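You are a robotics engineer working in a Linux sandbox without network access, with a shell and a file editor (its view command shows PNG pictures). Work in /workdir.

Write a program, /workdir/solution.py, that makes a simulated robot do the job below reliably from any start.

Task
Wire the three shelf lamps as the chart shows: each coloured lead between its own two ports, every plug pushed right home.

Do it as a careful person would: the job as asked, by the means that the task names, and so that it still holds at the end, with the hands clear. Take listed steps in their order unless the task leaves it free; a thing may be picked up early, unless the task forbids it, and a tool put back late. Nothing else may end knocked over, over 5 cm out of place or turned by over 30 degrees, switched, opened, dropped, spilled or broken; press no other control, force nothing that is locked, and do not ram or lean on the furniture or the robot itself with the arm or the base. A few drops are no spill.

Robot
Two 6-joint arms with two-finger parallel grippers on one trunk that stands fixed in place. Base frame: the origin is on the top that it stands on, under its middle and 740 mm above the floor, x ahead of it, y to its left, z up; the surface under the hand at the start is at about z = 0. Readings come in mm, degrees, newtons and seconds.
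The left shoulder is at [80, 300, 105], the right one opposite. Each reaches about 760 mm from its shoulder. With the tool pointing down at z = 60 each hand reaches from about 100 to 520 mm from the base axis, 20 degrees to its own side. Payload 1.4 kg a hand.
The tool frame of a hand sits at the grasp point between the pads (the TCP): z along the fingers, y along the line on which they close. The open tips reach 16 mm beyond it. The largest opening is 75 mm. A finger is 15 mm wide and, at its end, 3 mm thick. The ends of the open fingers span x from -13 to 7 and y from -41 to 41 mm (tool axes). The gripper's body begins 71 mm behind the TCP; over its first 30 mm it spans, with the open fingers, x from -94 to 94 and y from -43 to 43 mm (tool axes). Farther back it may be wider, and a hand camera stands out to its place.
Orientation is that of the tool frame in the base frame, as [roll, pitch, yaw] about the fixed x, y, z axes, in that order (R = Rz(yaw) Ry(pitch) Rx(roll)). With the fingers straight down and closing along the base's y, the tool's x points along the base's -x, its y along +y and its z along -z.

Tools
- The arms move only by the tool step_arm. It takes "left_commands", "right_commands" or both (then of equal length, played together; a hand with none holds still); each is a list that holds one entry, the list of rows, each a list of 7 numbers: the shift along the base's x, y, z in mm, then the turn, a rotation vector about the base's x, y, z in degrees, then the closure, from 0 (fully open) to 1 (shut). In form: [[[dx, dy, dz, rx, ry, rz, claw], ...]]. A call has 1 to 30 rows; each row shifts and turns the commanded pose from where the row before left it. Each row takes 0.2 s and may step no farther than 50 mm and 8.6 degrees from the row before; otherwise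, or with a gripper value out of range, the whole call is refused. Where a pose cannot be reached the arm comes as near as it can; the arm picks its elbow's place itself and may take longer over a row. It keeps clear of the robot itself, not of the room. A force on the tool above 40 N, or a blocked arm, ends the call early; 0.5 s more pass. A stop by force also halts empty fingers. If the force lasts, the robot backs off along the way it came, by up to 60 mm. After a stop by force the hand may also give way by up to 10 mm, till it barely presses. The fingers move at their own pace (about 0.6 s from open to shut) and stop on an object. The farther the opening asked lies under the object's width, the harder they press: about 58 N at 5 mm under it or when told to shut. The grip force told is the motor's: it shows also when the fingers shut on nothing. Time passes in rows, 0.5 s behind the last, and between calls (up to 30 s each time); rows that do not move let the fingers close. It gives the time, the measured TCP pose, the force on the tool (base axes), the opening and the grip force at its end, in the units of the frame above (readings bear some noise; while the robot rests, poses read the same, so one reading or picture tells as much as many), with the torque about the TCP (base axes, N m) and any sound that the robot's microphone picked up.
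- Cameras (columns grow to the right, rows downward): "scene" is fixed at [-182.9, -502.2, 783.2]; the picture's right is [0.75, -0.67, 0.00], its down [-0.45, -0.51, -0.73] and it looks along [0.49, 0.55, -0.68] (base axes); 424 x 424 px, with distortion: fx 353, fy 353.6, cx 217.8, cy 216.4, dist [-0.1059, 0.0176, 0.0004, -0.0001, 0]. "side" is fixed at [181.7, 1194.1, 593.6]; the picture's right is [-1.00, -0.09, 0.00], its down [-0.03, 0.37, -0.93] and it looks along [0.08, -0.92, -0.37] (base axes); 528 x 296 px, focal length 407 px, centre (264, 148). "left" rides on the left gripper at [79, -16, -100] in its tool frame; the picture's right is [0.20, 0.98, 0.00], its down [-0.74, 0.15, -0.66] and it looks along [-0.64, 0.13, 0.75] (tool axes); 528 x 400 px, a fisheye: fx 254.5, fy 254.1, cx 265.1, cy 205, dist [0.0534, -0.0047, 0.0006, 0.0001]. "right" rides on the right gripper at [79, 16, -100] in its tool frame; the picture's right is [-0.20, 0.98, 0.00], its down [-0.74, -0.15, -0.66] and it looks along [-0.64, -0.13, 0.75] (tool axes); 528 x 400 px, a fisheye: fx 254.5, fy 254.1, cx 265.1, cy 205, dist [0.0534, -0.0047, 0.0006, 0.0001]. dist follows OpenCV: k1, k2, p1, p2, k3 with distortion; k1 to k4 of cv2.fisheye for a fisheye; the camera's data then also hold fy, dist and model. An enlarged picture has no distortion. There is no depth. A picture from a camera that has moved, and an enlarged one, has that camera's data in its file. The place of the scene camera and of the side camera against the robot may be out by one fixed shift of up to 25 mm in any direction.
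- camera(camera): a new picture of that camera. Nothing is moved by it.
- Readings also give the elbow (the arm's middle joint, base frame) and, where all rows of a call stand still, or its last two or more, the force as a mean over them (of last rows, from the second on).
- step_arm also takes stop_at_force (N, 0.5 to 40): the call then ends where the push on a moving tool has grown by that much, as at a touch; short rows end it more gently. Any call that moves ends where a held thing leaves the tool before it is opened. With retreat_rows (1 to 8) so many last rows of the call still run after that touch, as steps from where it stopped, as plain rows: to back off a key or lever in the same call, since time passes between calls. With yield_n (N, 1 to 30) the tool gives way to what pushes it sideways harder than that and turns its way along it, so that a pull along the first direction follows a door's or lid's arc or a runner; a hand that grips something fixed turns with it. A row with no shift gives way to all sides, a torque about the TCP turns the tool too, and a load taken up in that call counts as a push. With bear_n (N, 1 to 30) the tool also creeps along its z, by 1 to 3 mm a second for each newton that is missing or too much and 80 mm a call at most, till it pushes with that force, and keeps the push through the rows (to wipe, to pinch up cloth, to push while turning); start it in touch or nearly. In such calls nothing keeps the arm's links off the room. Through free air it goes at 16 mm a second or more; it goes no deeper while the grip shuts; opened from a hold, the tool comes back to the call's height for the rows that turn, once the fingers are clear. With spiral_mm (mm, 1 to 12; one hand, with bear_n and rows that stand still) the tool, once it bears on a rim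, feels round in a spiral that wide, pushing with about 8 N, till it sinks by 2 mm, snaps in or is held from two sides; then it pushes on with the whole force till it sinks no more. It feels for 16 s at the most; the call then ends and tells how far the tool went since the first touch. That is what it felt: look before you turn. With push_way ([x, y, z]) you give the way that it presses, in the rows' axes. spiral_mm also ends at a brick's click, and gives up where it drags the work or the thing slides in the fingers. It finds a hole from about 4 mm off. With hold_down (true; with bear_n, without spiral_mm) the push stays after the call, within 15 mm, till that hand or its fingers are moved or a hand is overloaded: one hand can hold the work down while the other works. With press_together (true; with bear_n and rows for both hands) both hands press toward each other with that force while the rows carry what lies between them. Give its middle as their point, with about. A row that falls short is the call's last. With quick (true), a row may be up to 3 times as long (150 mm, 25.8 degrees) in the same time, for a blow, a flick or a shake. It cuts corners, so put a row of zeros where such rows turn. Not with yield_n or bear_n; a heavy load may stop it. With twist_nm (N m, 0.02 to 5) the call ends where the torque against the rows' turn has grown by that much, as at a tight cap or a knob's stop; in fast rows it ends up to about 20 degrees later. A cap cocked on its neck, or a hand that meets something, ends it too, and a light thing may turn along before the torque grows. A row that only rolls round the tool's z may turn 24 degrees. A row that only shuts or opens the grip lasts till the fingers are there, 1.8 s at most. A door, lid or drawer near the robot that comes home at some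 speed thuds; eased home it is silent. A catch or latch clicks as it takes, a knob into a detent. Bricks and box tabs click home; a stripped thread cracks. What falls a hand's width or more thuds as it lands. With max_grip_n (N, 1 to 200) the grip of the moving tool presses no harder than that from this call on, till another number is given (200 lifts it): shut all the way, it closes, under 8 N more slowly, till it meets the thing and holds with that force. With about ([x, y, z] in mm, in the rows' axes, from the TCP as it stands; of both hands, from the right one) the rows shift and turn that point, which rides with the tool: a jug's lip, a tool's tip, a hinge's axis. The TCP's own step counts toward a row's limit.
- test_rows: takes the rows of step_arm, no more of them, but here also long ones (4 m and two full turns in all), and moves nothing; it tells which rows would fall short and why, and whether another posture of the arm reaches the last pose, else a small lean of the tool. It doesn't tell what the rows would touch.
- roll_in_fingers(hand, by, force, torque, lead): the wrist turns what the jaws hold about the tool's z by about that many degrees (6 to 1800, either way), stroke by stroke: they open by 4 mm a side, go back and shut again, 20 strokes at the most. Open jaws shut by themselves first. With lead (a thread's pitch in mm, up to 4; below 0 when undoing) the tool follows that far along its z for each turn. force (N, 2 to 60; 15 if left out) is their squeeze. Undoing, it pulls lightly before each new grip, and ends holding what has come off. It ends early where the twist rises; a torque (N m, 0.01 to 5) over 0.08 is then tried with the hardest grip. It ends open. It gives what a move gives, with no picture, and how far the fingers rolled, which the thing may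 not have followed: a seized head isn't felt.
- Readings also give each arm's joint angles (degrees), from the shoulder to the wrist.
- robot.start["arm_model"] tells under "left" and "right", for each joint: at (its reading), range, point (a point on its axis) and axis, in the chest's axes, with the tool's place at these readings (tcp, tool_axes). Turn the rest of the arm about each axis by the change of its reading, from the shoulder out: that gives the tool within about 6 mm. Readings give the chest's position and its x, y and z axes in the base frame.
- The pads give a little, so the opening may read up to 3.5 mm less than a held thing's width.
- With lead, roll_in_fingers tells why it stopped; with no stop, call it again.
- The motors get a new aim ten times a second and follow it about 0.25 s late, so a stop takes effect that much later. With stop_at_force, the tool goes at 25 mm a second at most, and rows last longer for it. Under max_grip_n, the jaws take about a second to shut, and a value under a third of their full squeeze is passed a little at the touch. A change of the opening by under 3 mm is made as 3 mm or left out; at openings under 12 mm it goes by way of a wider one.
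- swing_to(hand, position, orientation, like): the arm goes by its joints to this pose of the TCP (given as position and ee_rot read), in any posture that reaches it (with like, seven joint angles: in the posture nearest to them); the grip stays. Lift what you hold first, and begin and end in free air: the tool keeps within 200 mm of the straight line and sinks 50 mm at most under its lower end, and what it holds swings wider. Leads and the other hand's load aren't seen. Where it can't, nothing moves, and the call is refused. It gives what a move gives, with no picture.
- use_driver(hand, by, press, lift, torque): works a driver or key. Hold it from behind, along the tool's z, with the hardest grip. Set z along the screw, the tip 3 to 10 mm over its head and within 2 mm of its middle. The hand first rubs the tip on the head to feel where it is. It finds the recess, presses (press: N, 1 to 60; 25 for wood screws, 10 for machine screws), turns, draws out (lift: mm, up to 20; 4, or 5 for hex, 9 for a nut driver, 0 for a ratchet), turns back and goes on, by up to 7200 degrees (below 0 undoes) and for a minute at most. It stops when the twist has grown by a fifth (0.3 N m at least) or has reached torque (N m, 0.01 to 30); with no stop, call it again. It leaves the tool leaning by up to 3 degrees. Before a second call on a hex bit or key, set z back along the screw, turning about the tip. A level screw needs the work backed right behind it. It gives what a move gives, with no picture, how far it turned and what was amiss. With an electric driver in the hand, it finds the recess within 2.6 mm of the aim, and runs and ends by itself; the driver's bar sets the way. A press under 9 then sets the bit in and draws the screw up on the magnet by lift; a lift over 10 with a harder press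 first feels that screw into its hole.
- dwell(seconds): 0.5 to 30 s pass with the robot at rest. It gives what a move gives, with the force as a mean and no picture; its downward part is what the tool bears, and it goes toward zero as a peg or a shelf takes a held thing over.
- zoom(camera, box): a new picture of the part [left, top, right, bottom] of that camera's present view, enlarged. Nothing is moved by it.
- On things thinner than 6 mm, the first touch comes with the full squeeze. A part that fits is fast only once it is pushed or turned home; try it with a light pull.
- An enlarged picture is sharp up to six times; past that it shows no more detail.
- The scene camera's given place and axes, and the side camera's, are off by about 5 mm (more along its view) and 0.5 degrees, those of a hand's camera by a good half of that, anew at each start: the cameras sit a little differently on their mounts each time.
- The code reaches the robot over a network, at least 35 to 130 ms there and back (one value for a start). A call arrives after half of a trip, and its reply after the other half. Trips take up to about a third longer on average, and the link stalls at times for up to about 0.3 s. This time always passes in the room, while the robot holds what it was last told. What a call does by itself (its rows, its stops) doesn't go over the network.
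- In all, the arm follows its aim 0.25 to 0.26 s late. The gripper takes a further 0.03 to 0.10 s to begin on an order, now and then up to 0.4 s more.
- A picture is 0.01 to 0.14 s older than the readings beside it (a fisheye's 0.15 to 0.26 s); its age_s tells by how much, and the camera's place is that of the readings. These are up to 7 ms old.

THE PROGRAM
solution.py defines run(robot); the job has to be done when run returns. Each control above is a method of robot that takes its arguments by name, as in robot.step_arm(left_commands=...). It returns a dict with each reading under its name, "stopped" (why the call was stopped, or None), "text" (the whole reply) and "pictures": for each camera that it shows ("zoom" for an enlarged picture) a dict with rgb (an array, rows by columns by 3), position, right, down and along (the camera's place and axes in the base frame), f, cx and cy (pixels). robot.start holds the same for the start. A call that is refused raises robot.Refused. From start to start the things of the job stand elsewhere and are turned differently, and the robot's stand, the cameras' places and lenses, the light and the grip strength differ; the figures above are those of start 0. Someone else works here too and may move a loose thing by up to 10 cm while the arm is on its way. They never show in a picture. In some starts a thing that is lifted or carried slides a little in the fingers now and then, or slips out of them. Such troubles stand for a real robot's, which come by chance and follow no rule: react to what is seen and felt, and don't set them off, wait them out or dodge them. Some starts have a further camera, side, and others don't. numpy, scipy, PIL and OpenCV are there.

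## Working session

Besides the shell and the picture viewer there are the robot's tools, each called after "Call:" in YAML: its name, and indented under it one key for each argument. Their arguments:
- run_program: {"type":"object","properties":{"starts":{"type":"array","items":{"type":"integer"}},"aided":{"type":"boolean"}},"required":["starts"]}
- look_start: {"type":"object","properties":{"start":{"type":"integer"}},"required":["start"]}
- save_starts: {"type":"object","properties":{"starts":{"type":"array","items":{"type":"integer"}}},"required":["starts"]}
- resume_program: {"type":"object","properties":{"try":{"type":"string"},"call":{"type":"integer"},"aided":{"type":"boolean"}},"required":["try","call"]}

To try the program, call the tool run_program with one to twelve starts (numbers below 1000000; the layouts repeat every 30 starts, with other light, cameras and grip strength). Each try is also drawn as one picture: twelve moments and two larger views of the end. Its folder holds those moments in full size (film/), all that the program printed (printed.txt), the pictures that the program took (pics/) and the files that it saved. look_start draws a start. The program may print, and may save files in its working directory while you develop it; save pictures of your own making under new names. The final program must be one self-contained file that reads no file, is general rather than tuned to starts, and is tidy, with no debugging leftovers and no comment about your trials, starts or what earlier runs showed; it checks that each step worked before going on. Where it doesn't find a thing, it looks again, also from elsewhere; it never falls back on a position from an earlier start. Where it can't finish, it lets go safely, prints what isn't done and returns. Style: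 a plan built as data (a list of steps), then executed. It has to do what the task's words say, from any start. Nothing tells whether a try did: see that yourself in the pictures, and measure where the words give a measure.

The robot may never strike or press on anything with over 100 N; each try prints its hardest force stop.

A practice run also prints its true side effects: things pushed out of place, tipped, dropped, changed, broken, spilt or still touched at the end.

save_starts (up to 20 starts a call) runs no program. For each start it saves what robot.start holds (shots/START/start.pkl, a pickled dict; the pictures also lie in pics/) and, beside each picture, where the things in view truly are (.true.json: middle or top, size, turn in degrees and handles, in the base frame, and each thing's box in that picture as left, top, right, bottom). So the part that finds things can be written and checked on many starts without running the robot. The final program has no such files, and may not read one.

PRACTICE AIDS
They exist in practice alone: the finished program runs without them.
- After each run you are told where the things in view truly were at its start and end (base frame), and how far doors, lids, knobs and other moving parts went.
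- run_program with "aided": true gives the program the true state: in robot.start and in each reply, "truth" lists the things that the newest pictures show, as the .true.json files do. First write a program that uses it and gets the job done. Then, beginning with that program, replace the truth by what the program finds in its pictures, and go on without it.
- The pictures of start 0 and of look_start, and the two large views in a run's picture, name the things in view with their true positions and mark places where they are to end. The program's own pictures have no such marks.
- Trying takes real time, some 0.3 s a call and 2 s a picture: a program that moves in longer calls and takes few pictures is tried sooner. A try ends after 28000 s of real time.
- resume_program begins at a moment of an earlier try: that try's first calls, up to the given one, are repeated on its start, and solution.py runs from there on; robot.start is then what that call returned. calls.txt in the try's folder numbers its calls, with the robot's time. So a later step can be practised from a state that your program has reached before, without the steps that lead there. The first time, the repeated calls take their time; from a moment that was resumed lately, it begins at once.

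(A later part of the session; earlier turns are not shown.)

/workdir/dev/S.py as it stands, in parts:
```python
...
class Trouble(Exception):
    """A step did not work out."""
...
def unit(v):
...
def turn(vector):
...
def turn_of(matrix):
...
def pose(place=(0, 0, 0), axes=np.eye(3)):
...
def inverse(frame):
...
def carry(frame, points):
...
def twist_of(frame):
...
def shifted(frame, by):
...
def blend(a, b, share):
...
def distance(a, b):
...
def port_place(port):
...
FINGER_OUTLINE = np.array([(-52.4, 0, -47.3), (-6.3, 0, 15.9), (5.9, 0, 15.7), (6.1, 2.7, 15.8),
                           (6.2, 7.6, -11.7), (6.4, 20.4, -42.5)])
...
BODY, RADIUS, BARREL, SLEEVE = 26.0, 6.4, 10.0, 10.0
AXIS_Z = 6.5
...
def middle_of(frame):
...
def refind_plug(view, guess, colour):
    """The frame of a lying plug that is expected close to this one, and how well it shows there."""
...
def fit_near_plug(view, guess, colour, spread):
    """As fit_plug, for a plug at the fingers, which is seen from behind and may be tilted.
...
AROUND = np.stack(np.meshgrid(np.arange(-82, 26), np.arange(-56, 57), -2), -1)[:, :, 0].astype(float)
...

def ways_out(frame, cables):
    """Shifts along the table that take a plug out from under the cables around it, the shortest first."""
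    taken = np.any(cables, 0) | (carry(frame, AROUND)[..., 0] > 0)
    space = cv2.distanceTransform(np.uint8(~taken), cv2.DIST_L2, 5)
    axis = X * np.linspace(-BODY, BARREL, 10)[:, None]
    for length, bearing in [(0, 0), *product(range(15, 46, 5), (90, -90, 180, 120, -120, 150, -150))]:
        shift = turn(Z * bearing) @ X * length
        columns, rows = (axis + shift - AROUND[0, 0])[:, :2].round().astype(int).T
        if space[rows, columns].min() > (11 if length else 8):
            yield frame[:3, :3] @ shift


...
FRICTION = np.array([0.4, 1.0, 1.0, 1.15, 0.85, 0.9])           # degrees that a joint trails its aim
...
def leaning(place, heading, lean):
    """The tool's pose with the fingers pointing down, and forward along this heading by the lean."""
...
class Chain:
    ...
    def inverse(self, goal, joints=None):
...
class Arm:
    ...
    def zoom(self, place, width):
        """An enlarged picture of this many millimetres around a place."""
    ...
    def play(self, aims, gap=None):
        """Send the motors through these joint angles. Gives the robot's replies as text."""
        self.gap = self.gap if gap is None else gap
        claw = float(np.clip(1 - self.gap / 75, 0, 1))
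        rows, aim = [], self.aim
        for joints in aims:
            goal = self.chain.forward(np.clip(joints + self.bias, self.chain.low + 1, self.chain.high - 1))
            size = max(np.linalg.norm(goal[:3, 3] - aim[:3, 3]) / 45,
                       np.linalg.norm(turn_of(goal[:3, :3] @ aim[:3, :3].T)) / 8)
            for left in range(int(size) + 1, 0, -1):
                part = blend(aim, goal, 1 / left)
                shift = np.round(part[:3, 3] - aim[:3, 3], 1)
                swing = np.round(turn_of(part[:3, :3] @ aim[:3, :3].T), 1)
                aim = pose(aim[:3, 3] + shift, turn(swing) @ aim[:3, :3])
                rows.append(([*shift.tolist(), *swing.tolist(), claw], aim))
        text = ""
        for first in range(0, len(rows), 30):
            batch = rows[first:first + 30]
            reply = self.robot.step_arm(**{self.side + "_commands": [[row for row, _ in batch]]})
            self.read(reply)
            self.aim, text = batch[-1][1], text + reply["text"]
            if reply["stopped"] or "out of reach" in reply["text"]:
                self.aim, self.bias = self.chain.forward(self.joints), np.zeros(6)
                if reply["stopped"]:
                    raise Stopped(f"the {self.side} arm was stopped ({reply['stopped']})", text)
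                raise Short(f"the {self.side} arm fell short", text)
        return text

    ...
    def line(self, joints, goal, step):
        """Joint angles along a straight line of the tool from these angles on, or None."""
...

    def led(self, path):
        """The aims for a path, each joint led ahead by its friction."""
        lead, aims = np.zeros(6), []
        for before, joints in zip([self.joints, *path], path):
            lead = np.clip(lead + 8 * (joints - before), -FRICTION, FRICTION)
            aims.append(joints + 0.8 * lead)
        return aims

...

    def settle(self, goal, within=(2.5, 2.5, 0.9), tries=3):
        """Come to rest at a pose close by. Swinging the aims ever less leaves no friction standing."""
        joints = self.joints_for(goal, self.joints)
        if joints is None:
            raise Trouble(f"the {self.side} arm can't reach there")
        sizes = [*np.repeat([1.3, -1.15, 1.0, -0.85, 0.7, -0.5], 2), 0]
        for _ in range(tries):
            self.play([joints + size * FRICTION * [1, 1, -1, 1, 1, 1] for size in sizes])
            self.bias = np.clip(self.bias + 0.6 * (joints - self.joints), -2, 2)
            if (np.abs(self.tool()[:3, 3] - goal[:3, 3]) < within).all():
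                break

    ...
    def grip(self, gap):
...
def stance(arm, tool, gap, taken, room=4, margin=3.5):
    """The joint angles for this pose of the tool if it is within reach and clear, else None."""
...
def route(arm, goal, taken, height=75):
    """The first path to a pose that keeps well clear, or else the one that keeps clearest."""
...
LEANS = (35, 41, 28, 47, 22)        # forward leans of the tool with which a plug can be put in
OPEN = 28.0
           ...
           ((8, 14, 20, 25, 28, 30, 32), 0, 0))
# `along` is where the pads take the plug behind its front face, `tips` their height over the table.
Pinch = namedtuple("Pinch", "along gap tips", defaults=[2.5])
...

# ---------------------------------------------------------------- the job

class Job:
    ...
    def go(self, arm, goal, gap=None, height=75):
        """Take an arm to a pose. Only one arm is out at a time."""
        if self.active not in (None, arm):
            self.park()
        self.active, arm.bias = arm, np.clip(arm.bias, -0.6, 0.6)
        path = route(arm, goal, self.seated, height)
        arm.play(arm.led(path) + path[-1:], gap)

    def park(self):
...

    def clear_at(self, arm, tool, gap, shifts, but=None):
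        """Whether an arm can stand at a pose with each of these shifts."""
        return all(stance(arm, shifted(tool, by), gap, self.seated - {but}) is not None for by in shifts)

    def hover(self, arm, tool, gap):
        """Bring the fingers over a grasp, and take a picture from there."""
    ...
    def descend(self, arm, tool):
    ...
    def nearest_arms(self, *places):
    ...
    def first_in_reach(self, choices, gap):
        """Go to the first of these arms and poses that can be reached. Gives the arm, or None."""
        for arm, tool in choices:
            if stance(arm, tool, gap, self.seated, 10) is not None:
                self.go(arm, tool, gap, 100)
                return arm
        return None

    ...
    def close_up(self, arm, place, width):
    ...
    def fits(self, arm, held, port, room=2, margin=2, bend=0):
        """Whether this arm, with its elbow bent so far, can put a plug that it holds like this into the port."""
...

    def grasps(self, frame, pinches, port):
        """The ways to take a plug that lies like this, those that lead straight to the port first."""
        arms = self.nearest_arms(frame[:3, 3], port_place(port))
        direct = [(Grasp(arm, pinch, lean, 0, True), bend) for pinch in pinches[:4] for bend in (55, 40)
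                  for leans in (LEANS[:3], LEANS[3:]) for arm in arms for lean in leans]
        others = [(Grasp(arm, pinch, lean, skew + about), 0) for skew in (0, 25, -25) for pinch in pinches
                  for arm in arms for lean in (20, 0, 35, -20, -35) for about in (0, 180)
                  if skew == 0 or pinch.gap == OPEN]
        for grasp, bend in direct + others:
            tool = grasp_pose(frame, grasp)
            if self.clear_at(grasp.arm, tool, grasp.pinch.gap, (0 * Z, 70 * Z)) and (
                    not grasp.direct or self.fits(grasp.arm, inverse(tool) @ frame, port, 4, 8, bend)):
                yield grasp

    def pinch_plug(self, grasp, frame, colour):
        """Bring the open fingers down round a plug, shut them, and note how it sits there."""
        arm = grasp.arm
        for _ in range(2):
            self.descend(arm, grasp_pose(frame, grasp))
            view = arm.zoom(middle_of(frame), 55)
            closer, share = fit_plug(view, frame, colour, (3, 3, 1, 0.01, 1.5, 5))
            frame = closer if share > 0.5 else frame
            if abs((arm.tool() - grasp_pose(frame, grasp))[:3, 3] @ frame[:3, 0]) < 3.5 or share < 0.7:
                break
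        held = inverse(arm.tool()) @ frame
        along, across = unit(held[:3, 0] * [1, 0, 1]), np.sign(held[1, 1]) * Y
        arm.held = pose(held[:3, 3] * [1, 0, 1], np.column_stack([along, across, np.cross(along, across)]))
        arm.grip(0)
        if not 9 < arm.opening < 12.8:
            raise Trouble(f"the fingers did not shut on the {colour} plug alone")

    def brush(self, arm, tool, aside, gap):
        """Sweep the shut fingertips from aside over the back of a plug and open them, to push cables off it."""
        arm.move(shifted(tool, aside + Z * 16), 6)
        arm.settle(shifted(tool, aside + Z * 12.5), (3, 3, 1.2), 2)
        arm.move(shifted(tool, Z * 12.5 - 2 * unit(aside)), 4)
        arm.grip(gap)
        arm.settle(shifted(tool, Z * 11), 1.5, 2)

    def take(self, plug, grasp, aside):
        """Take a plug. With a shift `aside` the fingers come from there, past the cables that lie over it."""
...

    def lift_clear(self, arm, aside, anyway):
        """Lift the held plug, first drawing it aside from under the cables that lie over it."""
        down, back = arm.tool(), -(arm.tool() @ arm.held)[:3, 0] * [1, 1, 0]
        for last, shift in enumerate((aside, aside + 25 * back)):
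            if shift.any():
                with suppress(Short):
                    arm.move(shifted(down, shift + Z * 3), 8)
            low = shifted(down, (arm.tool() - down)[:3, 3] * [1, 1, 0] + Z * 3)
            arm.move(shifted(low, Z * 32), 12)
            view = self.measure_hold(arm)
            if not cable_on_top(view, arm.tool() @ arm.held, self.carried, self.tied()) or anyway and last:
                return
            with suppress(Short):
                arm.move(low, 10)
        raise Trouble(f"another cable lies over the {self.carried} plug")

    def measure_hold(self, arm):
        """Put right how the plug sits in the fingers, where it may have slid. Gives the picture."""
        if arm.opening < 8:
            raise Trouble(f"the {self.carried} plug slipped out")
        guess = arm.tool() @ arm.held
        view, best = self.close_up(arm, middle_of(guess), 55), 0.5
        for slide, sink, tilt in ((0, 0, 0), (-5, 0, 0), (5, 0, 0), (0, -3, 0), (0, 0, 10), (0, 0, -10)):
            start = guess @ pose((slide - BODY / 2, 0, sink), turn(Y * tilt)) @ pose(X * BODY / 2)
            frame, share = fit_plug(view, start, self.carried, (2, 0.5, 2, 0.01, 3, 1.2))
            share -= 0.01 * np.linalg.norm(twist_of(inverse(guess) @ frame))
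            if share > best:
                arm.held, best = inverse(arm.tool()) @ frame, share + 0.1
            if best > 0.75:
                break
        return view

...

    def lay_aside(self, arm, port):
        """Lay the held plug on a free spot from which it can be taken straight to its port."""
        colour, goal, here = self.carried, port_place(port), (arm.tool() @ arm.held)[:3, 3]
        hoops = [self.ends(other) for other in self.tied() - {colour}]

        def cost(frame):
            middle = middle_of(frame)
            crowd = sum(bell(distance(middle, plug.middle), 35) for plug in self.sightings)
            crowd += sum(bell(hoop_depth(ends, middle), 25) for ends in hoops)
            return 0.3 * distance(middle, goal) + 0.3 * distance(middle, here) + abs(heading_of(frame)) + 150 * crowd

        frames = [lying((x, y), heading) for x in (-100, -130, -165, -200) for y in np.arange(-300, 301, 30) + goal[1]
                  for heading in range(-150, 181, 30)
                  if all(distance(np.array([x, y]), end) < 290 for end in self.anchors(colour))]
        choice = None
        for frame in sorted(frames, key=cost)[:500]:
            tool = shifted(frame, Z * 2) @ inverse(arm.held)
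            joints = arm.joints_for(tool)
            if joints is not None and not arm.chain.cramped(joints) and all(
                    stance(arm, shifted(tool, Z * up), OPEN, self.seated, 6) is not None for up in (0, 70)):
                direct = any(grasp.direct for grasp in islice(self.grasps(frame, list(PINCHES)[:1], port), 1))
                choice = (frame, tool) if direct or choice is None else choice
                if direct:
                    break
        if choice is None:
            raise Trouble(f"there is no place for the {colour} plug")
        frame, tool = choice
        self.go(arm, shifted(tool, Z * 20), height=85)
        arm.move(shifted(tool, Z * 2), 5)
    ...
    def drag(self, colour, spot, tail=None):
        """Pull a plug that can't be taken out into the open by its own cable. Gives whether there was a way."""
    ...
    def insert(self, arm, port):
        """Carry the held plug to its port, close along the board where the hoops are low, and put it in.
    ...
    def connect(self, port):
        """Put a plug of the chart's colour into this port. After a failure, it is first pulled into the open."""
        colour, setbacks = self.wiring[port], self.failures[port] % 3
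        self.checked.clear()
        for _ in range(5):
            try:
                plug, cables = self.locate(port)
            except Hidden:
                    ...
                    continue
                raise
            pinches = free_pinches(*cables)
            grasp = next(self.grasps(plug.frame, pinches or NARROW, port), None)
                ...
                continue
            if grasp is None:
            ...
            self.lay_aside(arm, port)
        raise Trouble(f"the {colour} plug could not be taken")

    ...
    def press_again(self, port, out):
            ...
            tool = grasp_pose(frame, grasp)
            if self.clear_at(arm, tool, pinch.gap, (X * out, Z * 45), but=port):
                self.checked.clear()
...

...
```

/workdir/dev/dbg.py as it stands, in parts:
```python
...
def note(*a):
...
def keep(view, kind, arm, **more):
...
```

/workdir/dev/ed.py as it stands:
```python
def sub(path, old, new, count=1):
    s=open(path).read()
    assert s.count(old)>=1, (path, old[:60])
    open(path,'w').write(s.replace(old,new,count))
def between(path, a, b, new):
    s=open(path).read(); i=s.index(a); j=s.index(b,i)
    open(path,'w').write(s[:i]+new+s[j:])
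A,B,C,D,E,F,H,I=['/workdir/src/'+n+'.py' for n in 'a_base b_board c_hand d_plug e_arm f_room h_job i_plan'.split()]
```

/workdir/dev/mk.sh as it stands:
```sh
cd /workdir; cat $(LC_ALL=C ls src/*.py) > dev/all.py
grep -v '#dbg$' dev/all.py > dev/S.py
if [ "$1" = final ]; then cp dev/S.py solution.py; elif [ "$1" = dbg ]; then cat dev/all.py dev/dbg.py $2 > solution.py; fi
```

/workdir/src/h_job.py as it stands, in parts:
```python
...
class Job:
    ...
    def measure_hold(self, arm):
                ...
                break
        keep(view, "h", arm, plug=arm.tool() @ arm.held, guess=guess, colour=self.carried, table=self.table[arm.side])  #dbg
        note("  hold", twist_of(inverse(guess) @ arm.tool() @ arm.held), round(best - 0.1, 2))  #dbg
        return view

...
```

```bash
cd /workdir; cp -r src src_v5; cd dev; cat > p1.py <<'EOF'
from ed import *
between(H, "# `along` is where the pads take", "# ---------------------------------------------------------------- the job", '''# The pads take a plug `along` behind its front face, with their ends `tips` over the table.
# With a `side` they come down so far beside it, and rake it there from under the cables.
Pinch = namedtuple("Pinch", "along gap tips side", defaults=[2.5, 0])
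# `swivel` is the hand's heading against the plug's; a `direct` grasp can put the plug into its port.
Grasp = namedtuple("Grasp", "arm pinch lean swivel direct", defaults=[0, False])
PINCHES = [Pinch(along, gap) for along in (16, 19, 13, 22, 10, 7) for gap in (OPEN, 20)]
RAKES = [Pinch(along, 18, side=sign * side) for along in (16, 20, 12) for side in range(8, 21, 4) for sign in (1, -1)]


def free_pinches(low, high):
    """The pinches that keep the fingers best off the cables around a plug, and the cost of the first."""
    x, y, costs = AROUND[..., 0], AROUND[..., 1], {}
    for pinch in PINCHES + RAKES:
        fingers = (np.abs(x + pinch.along + 1) < 9) & (np.abs(y - pinch.side) < pinch.gap / 2 + 4)
        effort = abs(pinch.along - 16) / 3 + 1.5 * (pinch.gap < OPEN) + 9 * bool(pinch.side) + abs(pinch.side) / 4
        costs[pinch] = effort + 0.5 * (low & fingers).sum() + 0.25 * (high & fingers).sum()
    least = min(costs.values())
    note("  pinch", min(costs, key=costs.get), round(least, 1), round(min(costs[p] for p in PINCHES), 1))  #dbg
    return [pinch for pinch in sorted(costs, key=costs.get)[:6] if costs[pinch] < least + 6], least


def widest(pinch):
    return max(pinch.gap, 2 * abs(pinch.side) + 20)


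def grasp_pose(frame, grasp):
    """The tool's pose that has the ends of its pads on a plug that lies in this frame."""
    tool = leaning((0, 0, 0), grasp.swivel, grasp.lean)
    corners = carry(tool, FINGER_OUTLINE[1:3])
    lowest = corners[corners[:, 2].argmin()]
    touch = lowest + turn(Z * grasp.swivel) @ X * np.sign(grasp.lean) * 2 if grasp.lean else corners.mean(0)
    return frame @ shifted(tool, [-grasp.pinch.along - touch[0], -touch[1], grasp.pinch.tips - AXIS_Z - lowest[2]])


''')
sub(H, '''        path = route(arm, goal, self.seated, height)
        arm.play(arm.led(path) + path[-1:], gap)
''', '''        try:
            arm.follow(route(arm, goal, self.seated, height), gap)
        except Short:
            arm.follow(route(arm, goal, self.seated, height), gap)
''')
between(E, "    def led(self, path):", "    def settle(", '''    def follow(self, path, gap=None):
        """Go along a path of joint angles, each joint led ahead by its friction."""
        lead, aims = np.zeros(6), []
        for before, joints in zip([self.joints, *path], path):
            lead = np.clip(lead + 8 * (joints - before), -FRICTION, FRICTION)
            aims.append(joints + 0.8 * lead)
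        self.play(aims + path[-1:], gap)

    def move(self, goal, step):
        path = self.line(self.joints, goal, step)
        if path is None:
            raise Trouble(f"the {self.side} arm can't go that way")
        self.follow(path)

''')
sub(E, "self.chain.low + 1, self.chain.high - 1", "self.chain.low + 2, self.chain.high - 2")
sub(H, "if stance(arm, tool, gap, self.seated, 10) is not None:\n                self.go(arm, tool, gap, 100)", "if stance(arm, tool, gap, self.seated, 10, 6) is not None:\n                self.go(arm, tool, gap, 100)")

between(H, "    def grasps(self, frame, pinches, port):", "    def lift_clear(", '''    def grasps(self, frame, pinches, port):
        """The ways to take a plug that lies like this, those that lead straight to the port first."""
        arms = self.nearest_arms(frame[:3, 3], port_place(port))
        bends = (90, 75, 45)[:2 + (self.failures[port] > 2)]
        direct = [(Grasp(arm, pinch, lean, 0, True), bend) for pinch in pinches[:4] for bend in bends
                  for leans in (LEANS[:3], LEANS[3:]) for arm in arms for lean in leans]
        others = [(Grasp(arm, pinch, lean, skew + about), 0) for skew in (0, 25, -25) for pinch in pinches
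                  for arm in arms for lean in (20, 0, 35, -20, -35) for about in (0, 180)
                  if skew == 0 or pinch.gap == OPEN]
        for grasp, bend in direct + others:
            there = frame @ pose(Y * grasp.pinch.side)
            tool = grasp_pose(there, grasp)
            if self.clear_at(grasp.arm, tool, widest(grasp.pinch), (0 * Z, 70 * Z)) and (
                    not grasp.direct or self.fits(grasp.arm, inverse(tool) @ there, port, 4, 8, bend)):
                yield grasp

    def pinch_plug(self, grasp, frame, colour):
        """Bring the open fingers down round a plug, shut them, and note how it sits there."""
        arm, tool = grasp.arm, grasp_pose(frame, grasp)
        for _ in range(2):
            self.descend(arm, tool)
            view = arm.zoom(middle_of(frame), 55)
            closer, share = fit_near_plug(view, frame, colour, (1.5, 3, 1, 0.01, 2.5, 5))
            keep(view, "g", arm, plug=closer, guess=frame, colour=colour)  #dbg
            note("  between", twist_of(inverse(frame) @ closer), round(share, 2))  #dbg
            frame = closer if share > 0.5 else frame
            tool = grasp_pose(frame, grasp)
            slid = (arm.tool() - tool)[:3, 3] @ frame[:3, 0]
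            tilted = turn_of(tool[:3, :3].T @ arm.tool()[:3, :3])[1]
            if abs(slid) < 3.5 and abs(tilted) < 7 or share < 0.7 or not self.clear_at(
                    arm, tool, grasp.pinch.gap, [0 * Z], self.seated):
                break
        held = inverse(arm.tool()) @ frame
        along, across = unit(held[:3, 0] * [1, 0, 1]), np.sign(held[1, 1]) * Y
        arm.held = pose(held[:3, 3] * [1, 0, 1], np.column_stack([along, across, np.cross(along, across)]))
        arm.grip(0)
        note("  shut", arm.opening)  #dbg
        if not 9 < arm.opening < 12.8:
            raise Trouble(f"the fingers did not shut on the {colour} plug alone")

    def rake(self, grasp, frame):
        """Open the fingers over a plug's back to push the cables off it, and draw it between them to this frame."""
        arm, pinch = grasp.arm, grasp.pinch
        for tips, gap in ((14.5, widest(pinch)), (7.5, 14)):
            self.descend(arm, grasp_pose(frame, grasp._replace(pinch=pinch._replace(tips=tips))))
            arm.grip(gap)
            keep(arm.zoom(middle_of(frame), 90), "b", arm)  #dbg
        arm.grip(pinch.gap)

    def take(self, plug, grasp):
        arm, frame, beside = grasp.arm, plug.frame, pose(Y * grasp.pinch.side)
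        self.hover(arm, grasp_pose(frame @ beside, grasp), 0 if grasp.pinch.side else grasp.pinch.gap)
        view = self.close_up(arm, middle_of(frame), 70)
        seen, score = refind_plug(view, frame, plug.colour)
        keep(view, "v", arm, plug=seen, guess=frame, colour=plug.colour, table=self.table[arm.side])  #dbg
        note("  hover", twist_of(inverse(frame) @ seen), round(score, 2))  #dbg
        if score < (0.15 if grasp.pinch.side else 0.35):
            raise Trouble(f"the {plug.colour} plug is no longer there")
        frame = (blend(frame, seen, 0.7) if score > 0.6 else frame) @ beside
        if grasp.pinch.side:
            self.rake(grasp, frame)
        self.pinch_plug(grasp, frame, plug.colour)
        self.carried = plug.colour
        self.sightings = [old for old in self.sightings
                          if old.colour != plug.colour or distance(old.middle, plug.middle) > 25]

''')
sub(H, '''    def clear_at(self, arm, tool, gap, shifts, but=None):
        """Whether an arm can stand at a pose with each of these shifts."""
        return all(stance(arm, shifted(tool, by), gap, self.seated - {but}) is not None for by in shifts)''',
'''    def clear_at(self, arm, tool, gap, shifts, but=()):
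        """Whether an arm can stand at a pose with each of these shifts, clear of the seated plugs but these."""
        return all(stance(arm, shifted(tool, by), gap, self.seated.difference(but)) is not None for by in shifts)''')
sub(H, "(X * out, Z * 45), but=port)", "(X * out, Z * 45), [port])")
between(H, "        view, best = self.close_up(arm, middle_of(guess), 55), 0.5", "        keep(view, \"h\"", '''        view = self.close_up(arm, middle_of(guess), 55)
        for slide in (0, -6, 6):
            frame, share = fit_near_plug(view, guess @ pose(X * slide), self.carried, (2, 0.5, 2, 0.01, 3, 1.2))
            if share > (0.7 if slide else 0.55):
                arm.held = inverse(arm.tool()) @ frame
                break
''')
sub(H, "round(best - 0.1, 2))", "round(share, 2), slide)")
sub(H, '''    def lay_aside(self, arm, port):
        """Lay the held plug on a free spot from which it can be taken straight to its port."""
''', '''    def lay_aside(self, grasp, port):
        """Lay the held plug on a free spot from which it can be taken straight to its port."""
        arm, grasp = grasp.arm, grasp._replace(swivel=180 * round(grasp.swivel / 180))
''')
sub(H, "tool = shifted(frame, Z * 2) @ inverse(arm.held)", "tool = shifted(grasp_pose(frame, grasp), Z * 2)")
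sub(H, "direct = any(grasp.direct for grasp in islice(self.grasps(frame, list(PINCHES)[:1], port), 1))", "direct = any(again.direct for again in islice(self.grasps(frame, PINCHES[:1], port), 1))")
between(H, "            pinches = free_pinches(*cables)", "        raise Trouble(f\"the {colour} plug could not be taken\")", '''            pinches, cost = free_pinches(*cables)
            grasp = next(self.grasps(plug.frame, pinches, port), None)
            note("  grasp", grasp and (grasp.arm.side, grasp[1:]))  #dbg
            wanted, setbacks = setbacks + (cost > 10) + (cost > 30 and not dragged) > 1, 0
            if (grasp is None or wanted) and self.drag(colour, plug.middle, plug.frame):
                dragged = True
                continue
            if grasp is None:
                break
            arm, tool = grasp.arm, grasp_pose(plug.frame @ pose(Y * grasp.pinch.side), grasp)
            aside = next((shift for shift in ways_out(plug.frame, cables, grasp.pinch.side)
                          if self.clear_at(arm, tool, grasp.pinch.gap, (shift, shift + 70 * Z))), 0 * Z)
            self.take(plug, grasp)
            self.lift_clear(arm, aside, anyway=self.failures[port] > 1)
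            if grasp.direct and self.fits(arm, arm.held, port) and self.insert(arm, port):
                return
            self.lay_aside(grasp, port)
''')
sub(H, "colour, setbacks = self.wiring[port], self.failures[port] % 3", "colour, setbacks, dragged = self.wiring[port], self.failures[port] % 3, False")
sub(D, '''def ways_out(frame, cables):
    """Shifts along the table that take a plug out from under the cables around it, the shortest first."""''', '''def ways_out(frame, cables, side):
    """Shifts that take a plug, once raked to this side, out from under the cables around it, the shortest first."""''')
sub(D, "axis = X * np.linspace(-BODY, BARREL, 10)[:, None]\n", "axis = X * np.linspace(-BODY, BARREL, 10)[:, None] + Y * side\n")
sub(D, "columns, rows = (axis + shift - AROUND[0, 0])[:, :2].round().astype(int).T", "columns, rows = (np.clip(axis + shift, AROUND[0, 0], AROUND[-1, -1]) - AROUND[0, 0])[:, :2].astype(int).T")
EOF
python p1.py && sh mk.sh && python undef.py S.py; cat mock.py | head -80; sed -n 283,294p ../src/h_job.py
```

```text
unused local hue colour_maps
unused local values likeness
unused local seen likeness
unused local share stand_out
unused local other clearance
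unused local arms grasps
unused local bends grasps
unused local slopes press
unused top {'_', 'run'}
long lines 11 lines 1805
from u import *
class R: pass
def arms_for(by, s=0):
    r=R(); r.start=pickle.load(open(f'/workdir/shots/{s}/start.pkl','rb')); out=[]
    for side in ('left','right'):
        a=Arm(r,side); a.stand=pose((-440.5,-by,0)); out.append(a)
    return out
def arm_at(run,n):
    v=ld(run,n); a=arms_for(0)[v.p['side']=='right']; a.mount=v.p['mount']; a.joints=v.p['joints']; a.held=v.p['held']; a.opening=a.gap=v.p['gap']
    tool=v.frame@inverse(a.mount); d=(tool@inverse(a.chain.forward(a.joints)))
    a.stand=pose((tool[:3,3]-a.chain.forward(a.joints)[:3,3])*[1,1,0]); a.local_joints=a.joints; a.local=twist_of(inverse(a.modelled(a.joints,a.errors))@tool)
    return a,v
def parts(arm,joints,gap,taken=()):
    tool, base = arm.tool(joints), arm.base()
    fingers = carry(tool, np.vstack([on_finger(FINGER_SKIN, gap, sign) for sign in (1, -1)])); hand = carry(tool, HAND_SKIN); points = np.vstack([fingers, hand])
    low, high = np.array(FIXTURES).transpose(1, 0, 2)[:, :, None]
    room = np.linalg.norm(np.maximum(0, np.maximum(low - points, points - high)), axis=2).min(1)
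    other = -1 if arm.side == "left" else 1
    posts = carry(base, [(60, 300, 0), (60, -300, 0), (0, 0, 0), (180, 330 * other, 0), (300, 330 * other, 0)])
    return dict(room=(room.min().round(1),room.argmin()),hand=hand[:,2].min().round(),posts=(np.linalg.norm(points[:, :2] - posts[:, None, :2], axis=2).min(1) - 70).round(),margin=round(arm.chain.margin(joints),1),joints=joints.round())
        colours = list(dict.fromkeys(self.wiring[port] for port in wanted))
        clashes = {pair: self.clash(*pair) for pair in permutations(colours, 2)}
        ports = []
        for colour in min(permutations(colours), key=lambda order: sum(clashes[pair] for pair in combinations(order, 2))):
            ends = self.open_ends(colour)
            leftward = sum(PORTS[port] - plug.middle[1] for port, plug in product(ends, self.loose(colour))) > 0
            ports += ends if leftward else ends[::-1]
        return ports

    # ---- taking a plug

    def inspect(self, plug):
```

```bash
cd /workdir; sh dev/mk.sh dbg
```

```text
(no output)
```

Call:
run_program:
  starts: [8,9,10,12,13,14]
  aided: true

```text
start 8: the program ran to its end; ended at 704 s after 394 calls; force stops 0; side effects: none; picture: runs/027_start8/film.png
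truly, at the start (base frame, mm): red lead middle [275.0, 44.0, 3.0]; red barrel plug middle [388.0, 91.0, 7.0], turned -89.0 degrees; red barrel plug middle [390.0, 1.0, 7.0], turned -89.0 degrees; blue lead middle [185.0, 159.0, 3.0]; blue barrel plug middle [264.0, 253.0, 7.0], turned -62.0 degrees; blue barrel plug middle [306.0, 173.0, 7.0], turned -62.0 degrees; yellow lead middle [197.0, -348.0, 3.0]; yellow barrel plug middle [318.0, -333.0, 7.0], turned -111.0 degrees; yellow barrel plug middle [294.0, -420.0, 7.0], turned -103.0 degrees; black lead middle [189.0, -240.0, 3.0]; black barrel plug middle [275.0, -163.0, 7.0], turned -70.0 degrees; black barrel plug middle [315.0, -233.0, 7.0], turned -68.0 degrees; orange lead middle [278.0, -139.0, 3.0]; orange barrel plug middle [356.0, -128.0, 7.0], turned -69.0 degrees; orange barrel plug middle [388.0, -212.0, 7.0], turned -69.0 degrees; wiring chart middle [647.0, -55.0, 178.0], turned -93.0 degrees
truly, at the end (base frame, mm): red lead middle [314.0, 213.0, 16.0]; red barrel plug middle [427.0, 260.0, 34.0], turned -90.0 degrees; red barrel plug middle [427.0, 167.0, 34.0], turned -90.0 degrees; blue lead middle [321.0, 24.0, 16.0]; blue barrel plug middle [427.0, 123.0, 34.0], turned -90.0 degrees; blue barrel plug middle [427.0, -75.0, 34.0], turned -90.0 degrees; yellow lead middle [320.0, -205.0, 17.0]; yellow barrel plug middle [427.0, -115.0, 34.0], turned -90.0 degrees; yellow barrel plug middle [427.0, -300.0, 34.0], turned -91.0 degrees; black lead middle [321.0, -73.0, 17.0]; black barrel plug middle [427.0, 25.0, 34.0], turned -90.0 degrees; black barrel plug middle [427.0, -155.0, 34.0], turned -90.0 degrees; orange lead middle [354.0, -263.0, 24.0]; orange barrel plug middle [427.0,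 -195.0, 34.0], turned -90.0 degrees; orange barrel plug middle [427.0, -415.0, 34.0], turned -90.0 degrees
All ten plugs are in their ports and right home.

start 9: the program ran to its end; ended at 935 s after 521 calls; force stops 0; side effects: none; picture: runs/027_start9/film.png
truly, at the start (base frame, mm): red lead middle [165.0, -2.0, 4.0]; red barrel plug middle [280.0, 40.0, 7.0], turned -91.0 degrees; red barrel plug middle [278.0, -50.0, 7.0], turned -93.0 degrees; blue lead middle [259.0, 104.0, 3.0]; blue barrel plug middle [354.0, 181.0, 7.0], turned -73.0 degrees; blue barrel plug middle [381.0, 95.0, 7.0], turned -73.0 degrees; yellow lead middle [201.0, -392.0, 3.0]; yellow barrel plug middle [323.0, -378.0, 7.0], turned -105.0 degrees; yellow barrel plug middle [300.0, -465.0, 7.0], turned -105.0 degrees; black lead middle [235.0, -97.0, 4.0]; black barrel plug middle [361.0, -81.0, 6.0], turned -109.0 degrees; black barrel plug middle [331.0, -166.0, 7.0], turned -110.0 degrees; orange lead middle [258.0, -80.0, 3.0]; orange barrel plug middle [372.0, -35.0, 7.0], turned -90.0 degrees; orange barrel plug middle [372.0, -125.0, 7.0], turned -90.0 degrees; wiring chart middle [645.0, -14.0, 178.0], turned -93.0 degrees
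truly, at the end (base frame, mm): red lead middle [320.0, 190.0, 16.0]; red barrel plug middle [427.0, 260.0, 34.0], turned -90.0 degrees; red barrel plug middle [427.0, 167.0, 34.0], turned -89.0 degrees; blue lead middle [328.0, 41.0, 16.0]; blue barrel plug middle [427.0, 123.0, 34.0], turned -90.0 degrees; blue barrel plug middle [427.0, -75.0, 34.0], turned -90.0 degrees; yellow lead middle [320.0, -207.0, 18.0]; yellow barrel plug middle [427.0, -115.0, 34.0], turned -90.0 degrees; yellow barrel plug middle [427.0, -300.0, 34.0], turned -90.0 degrees; black lead middle [340.0, -63.0, 23.0]; black barrel plug middle [427.0, -155.0, 34.0], turned -90.0 degrees; black barrel plug middle [427.0, 25.0, 34.0], turned -90.0 degrees; orange lead middle [325.0, -300.0, 14.0]; orange barrel plug middle [427.0, -195.0, 34.0], turned -90.0 degrees; orange barrel plug middle [427.0, -415.0, 34.0], turned -91.0 degrees
Could not put a black plug into splitter 2: the black plug did not go into splitter 2.
All ten plugs are in their ports and right home.

start 10: the program ran to its end; ended at 758 s after 437 calls; force stops 0; side effects: none; picture: runs/027_start10/film.png
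truly, at the start (base frame, mm): red lead middle [145.0, -10.0, 4.0]; red barrel plug middle [242.0, 64.0, 7.0], turned -74.0 degrees; red barrel plug middle [267.0, -22.0, 7.0], turned -77.0 degrees; blue lead middle [207.0, 190.0, 3.0]; blue barrel plug middle [274.0, 293.0, 7.0], turned -55.0 degrees; blue barrel plug middle [326.0, 219.0, 7.0], turned -55.0 degrees; yellow lead middle [265.0, -367.0, 3.0]; yellow barrel plug middle [387.0, -358.0, 7.0], turned -107.0 degrees; yellow barrel plug middle [360.0, -444.0, 7.0], turned -107.0 degrees; black lead middle [194.0, -188.0, 3.0]; black barrel plug middle [297.0, -122.0, 7.0], turned -79.0 degrees; black barrel plug middle [315.0, -210.0, 7.0], turned -79.0 degrees; orange lead middle [241.0, -15.0, 3.0]; orange barrel plug middle [359.0, 16.0, 7.0], turned -96.0 degrees; orange barrel plug middle [349.0, -73.0, 7.0], turned -96.0 degrees; wiring chart middle [650.0, 3.0, 178.0], turned -89.0 degrees
truly, at the end (base frame, mm): red lead middle [320.0, 237.0, 17.0]; red barrel plug middle [427.0, 310.0, 34.0], turned -90.0 degrees; red barrel plug middle [427.0, 217.0, 34.0], turned -90.0 degrees; blue lead middle [326.0, 93.0, 17.0]; blue barrel plug middle [427.0, 173.0, 34.0], turned -90.0 degrees; blue barrel plug middle [427.0, -25.0, 34.0], turned -90.0 degrees; yellow lead middle [320.0, -156.0, 17.0]; yellow barrel plug middle [427.0, -65.0, 34.0], turned -90.0 degrees; yellow barrel plug middle [427.0, -250.0, 34.0], turned -91.0 degrees; black lead middle [321.0, -25.0, 16.0]; black barrel plug middle [427.0, 75.0, 34.0], turned -90.0 degrees; black barrel plug middle [427.0, -105.0, 34.0], turned -90.0 degrees; orange lead middle [343.0, -218.0, 19.0]; orange barrel plug middle [427.0, -145.0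, 34.0], turned -90.0 degrees; orange barrel plug middle [426.0, -364.0, 33.0], turned -94.0 degrees
Could not put a yellow plug into splitter 1: the fingers did not shut on the yellow plug alone.
All ten plugs are in their ports and right home.

start 12: the program ran to its end; ended at 887 s after 520 calls; force stops 0; side effects: none; picture: runs/027_start12/film.png
truly, at the start (base frame, mm): red lead middle [196.0, 175.0, 3.0]; red barrel plug middle [318.0, 157.0, 7.0], turned -117.0 degrees; red barrel plug middle [272.0, 80.0, 7.0], turned -121.0 degrees; blue lead middle [285.0, 258.0, 3.0]; blue barrel plug middle [398.0, 304.0, 7.0], turned -89.0 degrees; blue barrel plug middle [400.0, 214.0, 7.0], turned -89.0 degrees; yellow lead middle [180.0, -211.0, 3.0]; yellow barrel plug middle [303.0, -215.0, 7.0], turned -110.0 degrees; yellow barrel plug middle [267.0, -297.0, 7.0], turned -113.0 degrees; black lead middle [135.0, -106.0, 4.0]; black barrel plug middle [238.0, -40.0, 7.0], turned -81.0 degrees; black barrel plug middle [255.0, -129.0, 6.0], turned -78.0 degrees; orange lead middle [253.0, -59.0, 3.0]; orange barrel plug middle [360.0, 1.0, 7.0], turned -82.0 degrees; orange barrel plug middle [372.0, -88.0, 7.0], turned -82.0 degrees; wiring chart middle [645.0, -74.0, 178.0], turned -89.0 degrees
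truly, at the end (base frame, mm): red lead middle [326.0, 230.0, 17.0]; red barrel plug middle [426.0, 311.0, 33.0], turned -92.0 degrees; red barrel plug middle [427.0, 217.0, 34.0], turned -91.0 degrees; blue lead middle [323.0, 81.0, 16.0]; blue barrel plug middle [427.0, 173.0, 34.0], turned -90.0 degrees; blue barrel plug middle [427.0, -25.0, 34.0], turned -90.0 degrees; yellow lead middle [351.0, -147.0, 19.0]; yellow barrel plug middle [427.0, -65.0, 34.0], turned -89.0 degrees; yellow barrel plug middle [427.0, -250.0, 34.0], turned -91.0 degrees; black lead middle [336.0, -54.0, 15.0]; black barrel plug middle [426.0, 75.0, 33.0], turned -90.0 degrees; black barrel plug middle [427.0, -105.0, 34.0], turned -89.0 degrees; orange lead middle [340.0, -223.0, 24.0]; orange barrel plug middle [427.0, -145.0, 34.0], turned -91.0 degrees; orange barrel plug middle [427.0, -365.0, 34.0], turned -91.0 degrees; wiring chart middle [645.0, -74.0, 178.0], turned -89.0 degrees
Could not put a blue plug into splitter in: another cable lies over the blue plug.
Could not put a blue plug into splitter in: another cable lies over the blue plug.
All ten plugs are in their ports and right home.

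start 13: the program ran to its end; ended at 704 s after 403 calls; force stops 0; side effects: none; picture: runs/027_start13/film.png
truly, at the start (base frame, mm): red lead middle [245.0, 106.0, 3.0]; red barrel plug middle [362.0, 143.0, 7.0], turned -94.0 degrees; red barrel plug middle [355.0, 53.0, 7.0], turned -94.0 degrees; blue lead middle [194.0, 249.0, 3.0]; blue barrel plug middle [308.0, 294.0, 7.0], turned -90.0 degrees; blue barrel plug middle [308.0, 204.0, 7.0], turned -90.0 degrees; yellow lead middle [222.0, -351.0, 3.0]; yellow barrel plug middle [319.0, -277.0, 7.0], turned -74.0 degrees; yellow barrel plug middle [343.0, -363.0, 7.0], turned -74.0 degrees; black lead middle [181.0, -164.0, 3.0]; black barrel plug middle [288.0, -103.0, 7.0], turned -82.0 degrees; black barrel plug middle [301.0, -192.0, 7.0], turned -82.0 degrees; orange lead middle [258.0, -49.0, 3.0]; orange barrel plug middle [365.0, 7.0, 7.0], turned -82.0 degrees; orange barrel plug middle [377.0, -82.0, 7.0], turned -82.0 degrees; wiring chart middle [637.0, -54.0, 178.0], turned -89.0 degrees
truly, at the end (base frame, mm): red lead middle [314.0, 263.0, 15.0]; red barrel plug middle [427.0, 310.0, 34.0], turned -90.0 degrees; red barrel plug middle [427.0, 217.0, 34.0], turned -90.0 degrees; blue lead middle [321.0, 76.0, 15.0]; blue barrel plug middle [427.0, 173.0, 34.0], turned -90.0 degrees; blue barrel plug middle [427.0, -25.0, 34.0], turned -90.0 degrees; yellow lead middle [320.0, -156.0, 17.0]; yellow barrel plug middle [427.0, -65.0, 34.0], turned -90.0 degrees; yellow barrel plug middle [427.0, -250.0, 34.0], turned -91.0 degrees; black lead middle [320.0, -22.0, 16.0]; black barrel plug middle [427.0, 75.0, 34.0], turned -90.0 degrees; black barrel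 plug middle [427.0, -105.0, 34.0], turned -90.0 degrees; orange lead middle [347.0, -218.0, 22.0]; orange barrel plug middle [427.0, -145.0, 34.0], turned -90.0 degrees; orange barrel plug middle [427.0, -365.0, 34.0], turned -91.0 degrees; wiring chart middle [637.0, -54.0, 178.0], turned -89.0 degrees
Could not put a black plug into brass lamp: the fingers did not get down to the lead.
All ten plugs are in their ports and right home.

start 14: the program ran to its end; ended at 832 s after 453 calls; force stops 0; side effects: none; picture: runs/027_start14/film.png
truly, at the start (base frame, mm): red lead middle [171.0, -20.0, 6.0]; red barrel plug middle [253.0, 76.0, 6.0], turned -56.0 degrees; red barrel plug middle [286.0, -3.0, 7.0], turned -61.0 degrees; blue lead middle [260.0, 141.0, 3.0]; blue barrel plug middle [371.0, 193.0, 7.0], turned -86.0 degrees; blue barrel plug middle [377.0, 103.0, 7.0], turned -86.0 degrees; yellow lead middle [224.0, -375.0, 3.0]; yellow barrel plug middle [346.0, -365.0, 7.0], turned -107.0 degrees; yellow barrel plug middle [320.0, -451.0, 7.0], turned -107.0 degrees; black lead middle [204.0, -88.0, 4.0]; black barrel plug middle [326.0, -79.0, 6.0], turned -108.0 degrees; black barrel plug middle [301.0, -165.0, 7.0], turned -107.0 degrees; orange lead middle [277.0, -86.0, 3.0]; orange barrel plug middle [397.0, -59.0, 7.0], turned -97.0 degrees; orange barrel plug middle [384.0, -148.0, 7.0], turned -99.0 degrees; wiring chart middle [651.0, -87.0, 178.0], turned -91.0 degrees
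truly, at the end (base frame, mm): red lead middle [326.0, 179.0, 17.0]; red barrel plug middle [427.0, 260.0, 34.0], turned -89.0 degrees; red barrel plug middle [426.0, 167.0, 34.0], turned -89.0 degrees; blue lead middle [322.0, 31.0, 15.0]; blue barrel plug middle [427.0, 123.0, 33.0], turned -90.0 degrees; blue barrel plug middle [427.0, -75.0, 34.0], turned -90.0 degrees; yellow lead middle [326.0, -228.0, 19.0]; yellow barrel plug middle [427.0, -115.0, 34.0], turned -90.0 degrees; yellow barrel plug middle [427.0, -300.0, 34.0], turned -91.0 degrees; black lead middle [340.0, -61.0, 21.0]; black barrel plug middle [427.0, -155.0, 34.0], turned -90.0 degrees; black barrel plug middle [427.0, 25.0, 34.0], turned -90.0 degrees; orange lead middle [329.0, -288.0, 15.0]; orange barrel plug middle [427.0, -195.0, 34.0], turned -90.0 degrees; orange barrel plug middle [427.0, -415.0, 34.0], turned -91.0 degrees; wiring chart middle [651.0, -87.0, 178.0], turned -91.0 degrees
All ten plugs are in their ports and right home.
```

```bash
cd /workdir; cat dev/lg.sh; grep -h -E "pinch|grasp|!!|drag|cable on top|lay |EXC|check" runs/027_start*/log.txt | awk '{print}' | grep -v "== check" | grep -E "side=-?[1-9]|, -?[1-9][0-9]?\)|!!|drag|cable on top|lay |EXC" | head -60
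```

```text
# lg.sh RUN_start [pattern]: short log
for d in /workdir/runs/$1; do echo "#### $(basename $d)"; grep -v ' pic ' $d/log.txt | grep -v ' fix \[.*\] 0\.[6-9]' | grep -v "~ [lr] \[.*\] $" | grep -Ev "${2:-ZZZ}" | sed 's/  */ /g; s/\[ /[/g' | cut -c1-170; done
  284 c162   lay [-100.  275.] 0
  527 c301   pinch Pinch(along=16, gap=18, tips=2.5, side=-20) 15.5 81.2
  527 c301   grasp ('right', (Pinch(along=16, gap=18, tips=2.5, side=-20), 35, 0, True))
  573 c324 !! the fingers did not shut on the yellow plug alone
  579 c329   pinch Pinch(along=20, gap=18, tips=2.5, side=-20) 19.8 106.5
  579 c329   grasp ('right', (Pinch(along=20, gap=18, tips=2.5, side=-20), 35, 0, True))
  581 c331   drag [ -92.8 -313.2] 165 [-80.   0.   0.]
  515 c290   pinch Pinch(along=16, gap=18, tips=2.5, side=-12) 14.2 64.5
  515 c290   grasp ('left', (Pinch(along=16, gap=18, tips=2.5, side=-12), 41, 0, True))
  562 c316   cable on top
  566 c320   cable on top
  568 c321 !! another cable lies over the blue plug
  577 c330   pinch Pinch(along=16, gap=18, tips=2.5, side=-8) 12.5 46.0
  577 c331   grasp ('left', (Pinch(along=16, gap=18, tips=2.5, side=-8), 41, 0, True))
  580 c333   drag [-171.4  235.5] 169 [-69.3 -40.    0. ]
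  609 c352   pinch Pinch(along=16, gap=18, tips=2.5, side=-8) 12.5 25.8
  609 c353   grasp ('left', (Pinch(along=16, gap=18, tips=2.5, side=-8), 41, 0, True))
  651 c377   cable on top
  655 c381   cable on top
  657 c382 !! another cable lies over the blue plug
  670 c394   drag [-188.3  206.9] 162 [-34.6 -20.    0. ]
  303 c179   lay [-100.   92.] 0
  394 c229 !! the fingers did not get down to the lead
  494 c282   lay [-100. -170.] 90
  259 c144   pinch Pinch(along=16, gap=18, tips=2.5, side=8) 12.5 15.5
  259 c145   grasp ('right', (Pinch(along=16, gap=18, tips=2.5, side=8), 41, 0, True))
  362 c199   lay [-100.  -50.] 0
  404 c219   lay [-100.  -50.] 0
  231 c124   lay [-165.  228.] 30
  264 c142   lay [-130.  228.] 0
  366 c201   pinch Pinch(along=16, gap=18, tips=2.5, side=-20) 15.5 40.8
  366 c201   grasp ('left', (Pinch(along=16, gap=18, tips=2.5, side=-20), 35, 0, True))
  436 c243   pinch Pinch(along=16, gap=18, tips=2.5, side=20) 15.5 46.8
  436 c245   grasp ('right', (Pinch(along=16, gap=18, tips=2.5, side=20), 41, 0, True))
  465 c242 !! the black plug did not go into splitter 2
  502 c263   lay [-100.  -50.] 0
  644 c343   lay [-100.  168.] 0
  686 c369   lay [-100.  168.] 0
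  722 c394   lay [-100.  168.] 0
  794 c433   pinch Pinch(along=16, gap=18, tips=2.5, side=-16) 14.5 52.0
  794 c434   grasp ('right', (Pinch(along=16, gap=18, tips=2.5, side=-16), 35, 0, True))
```

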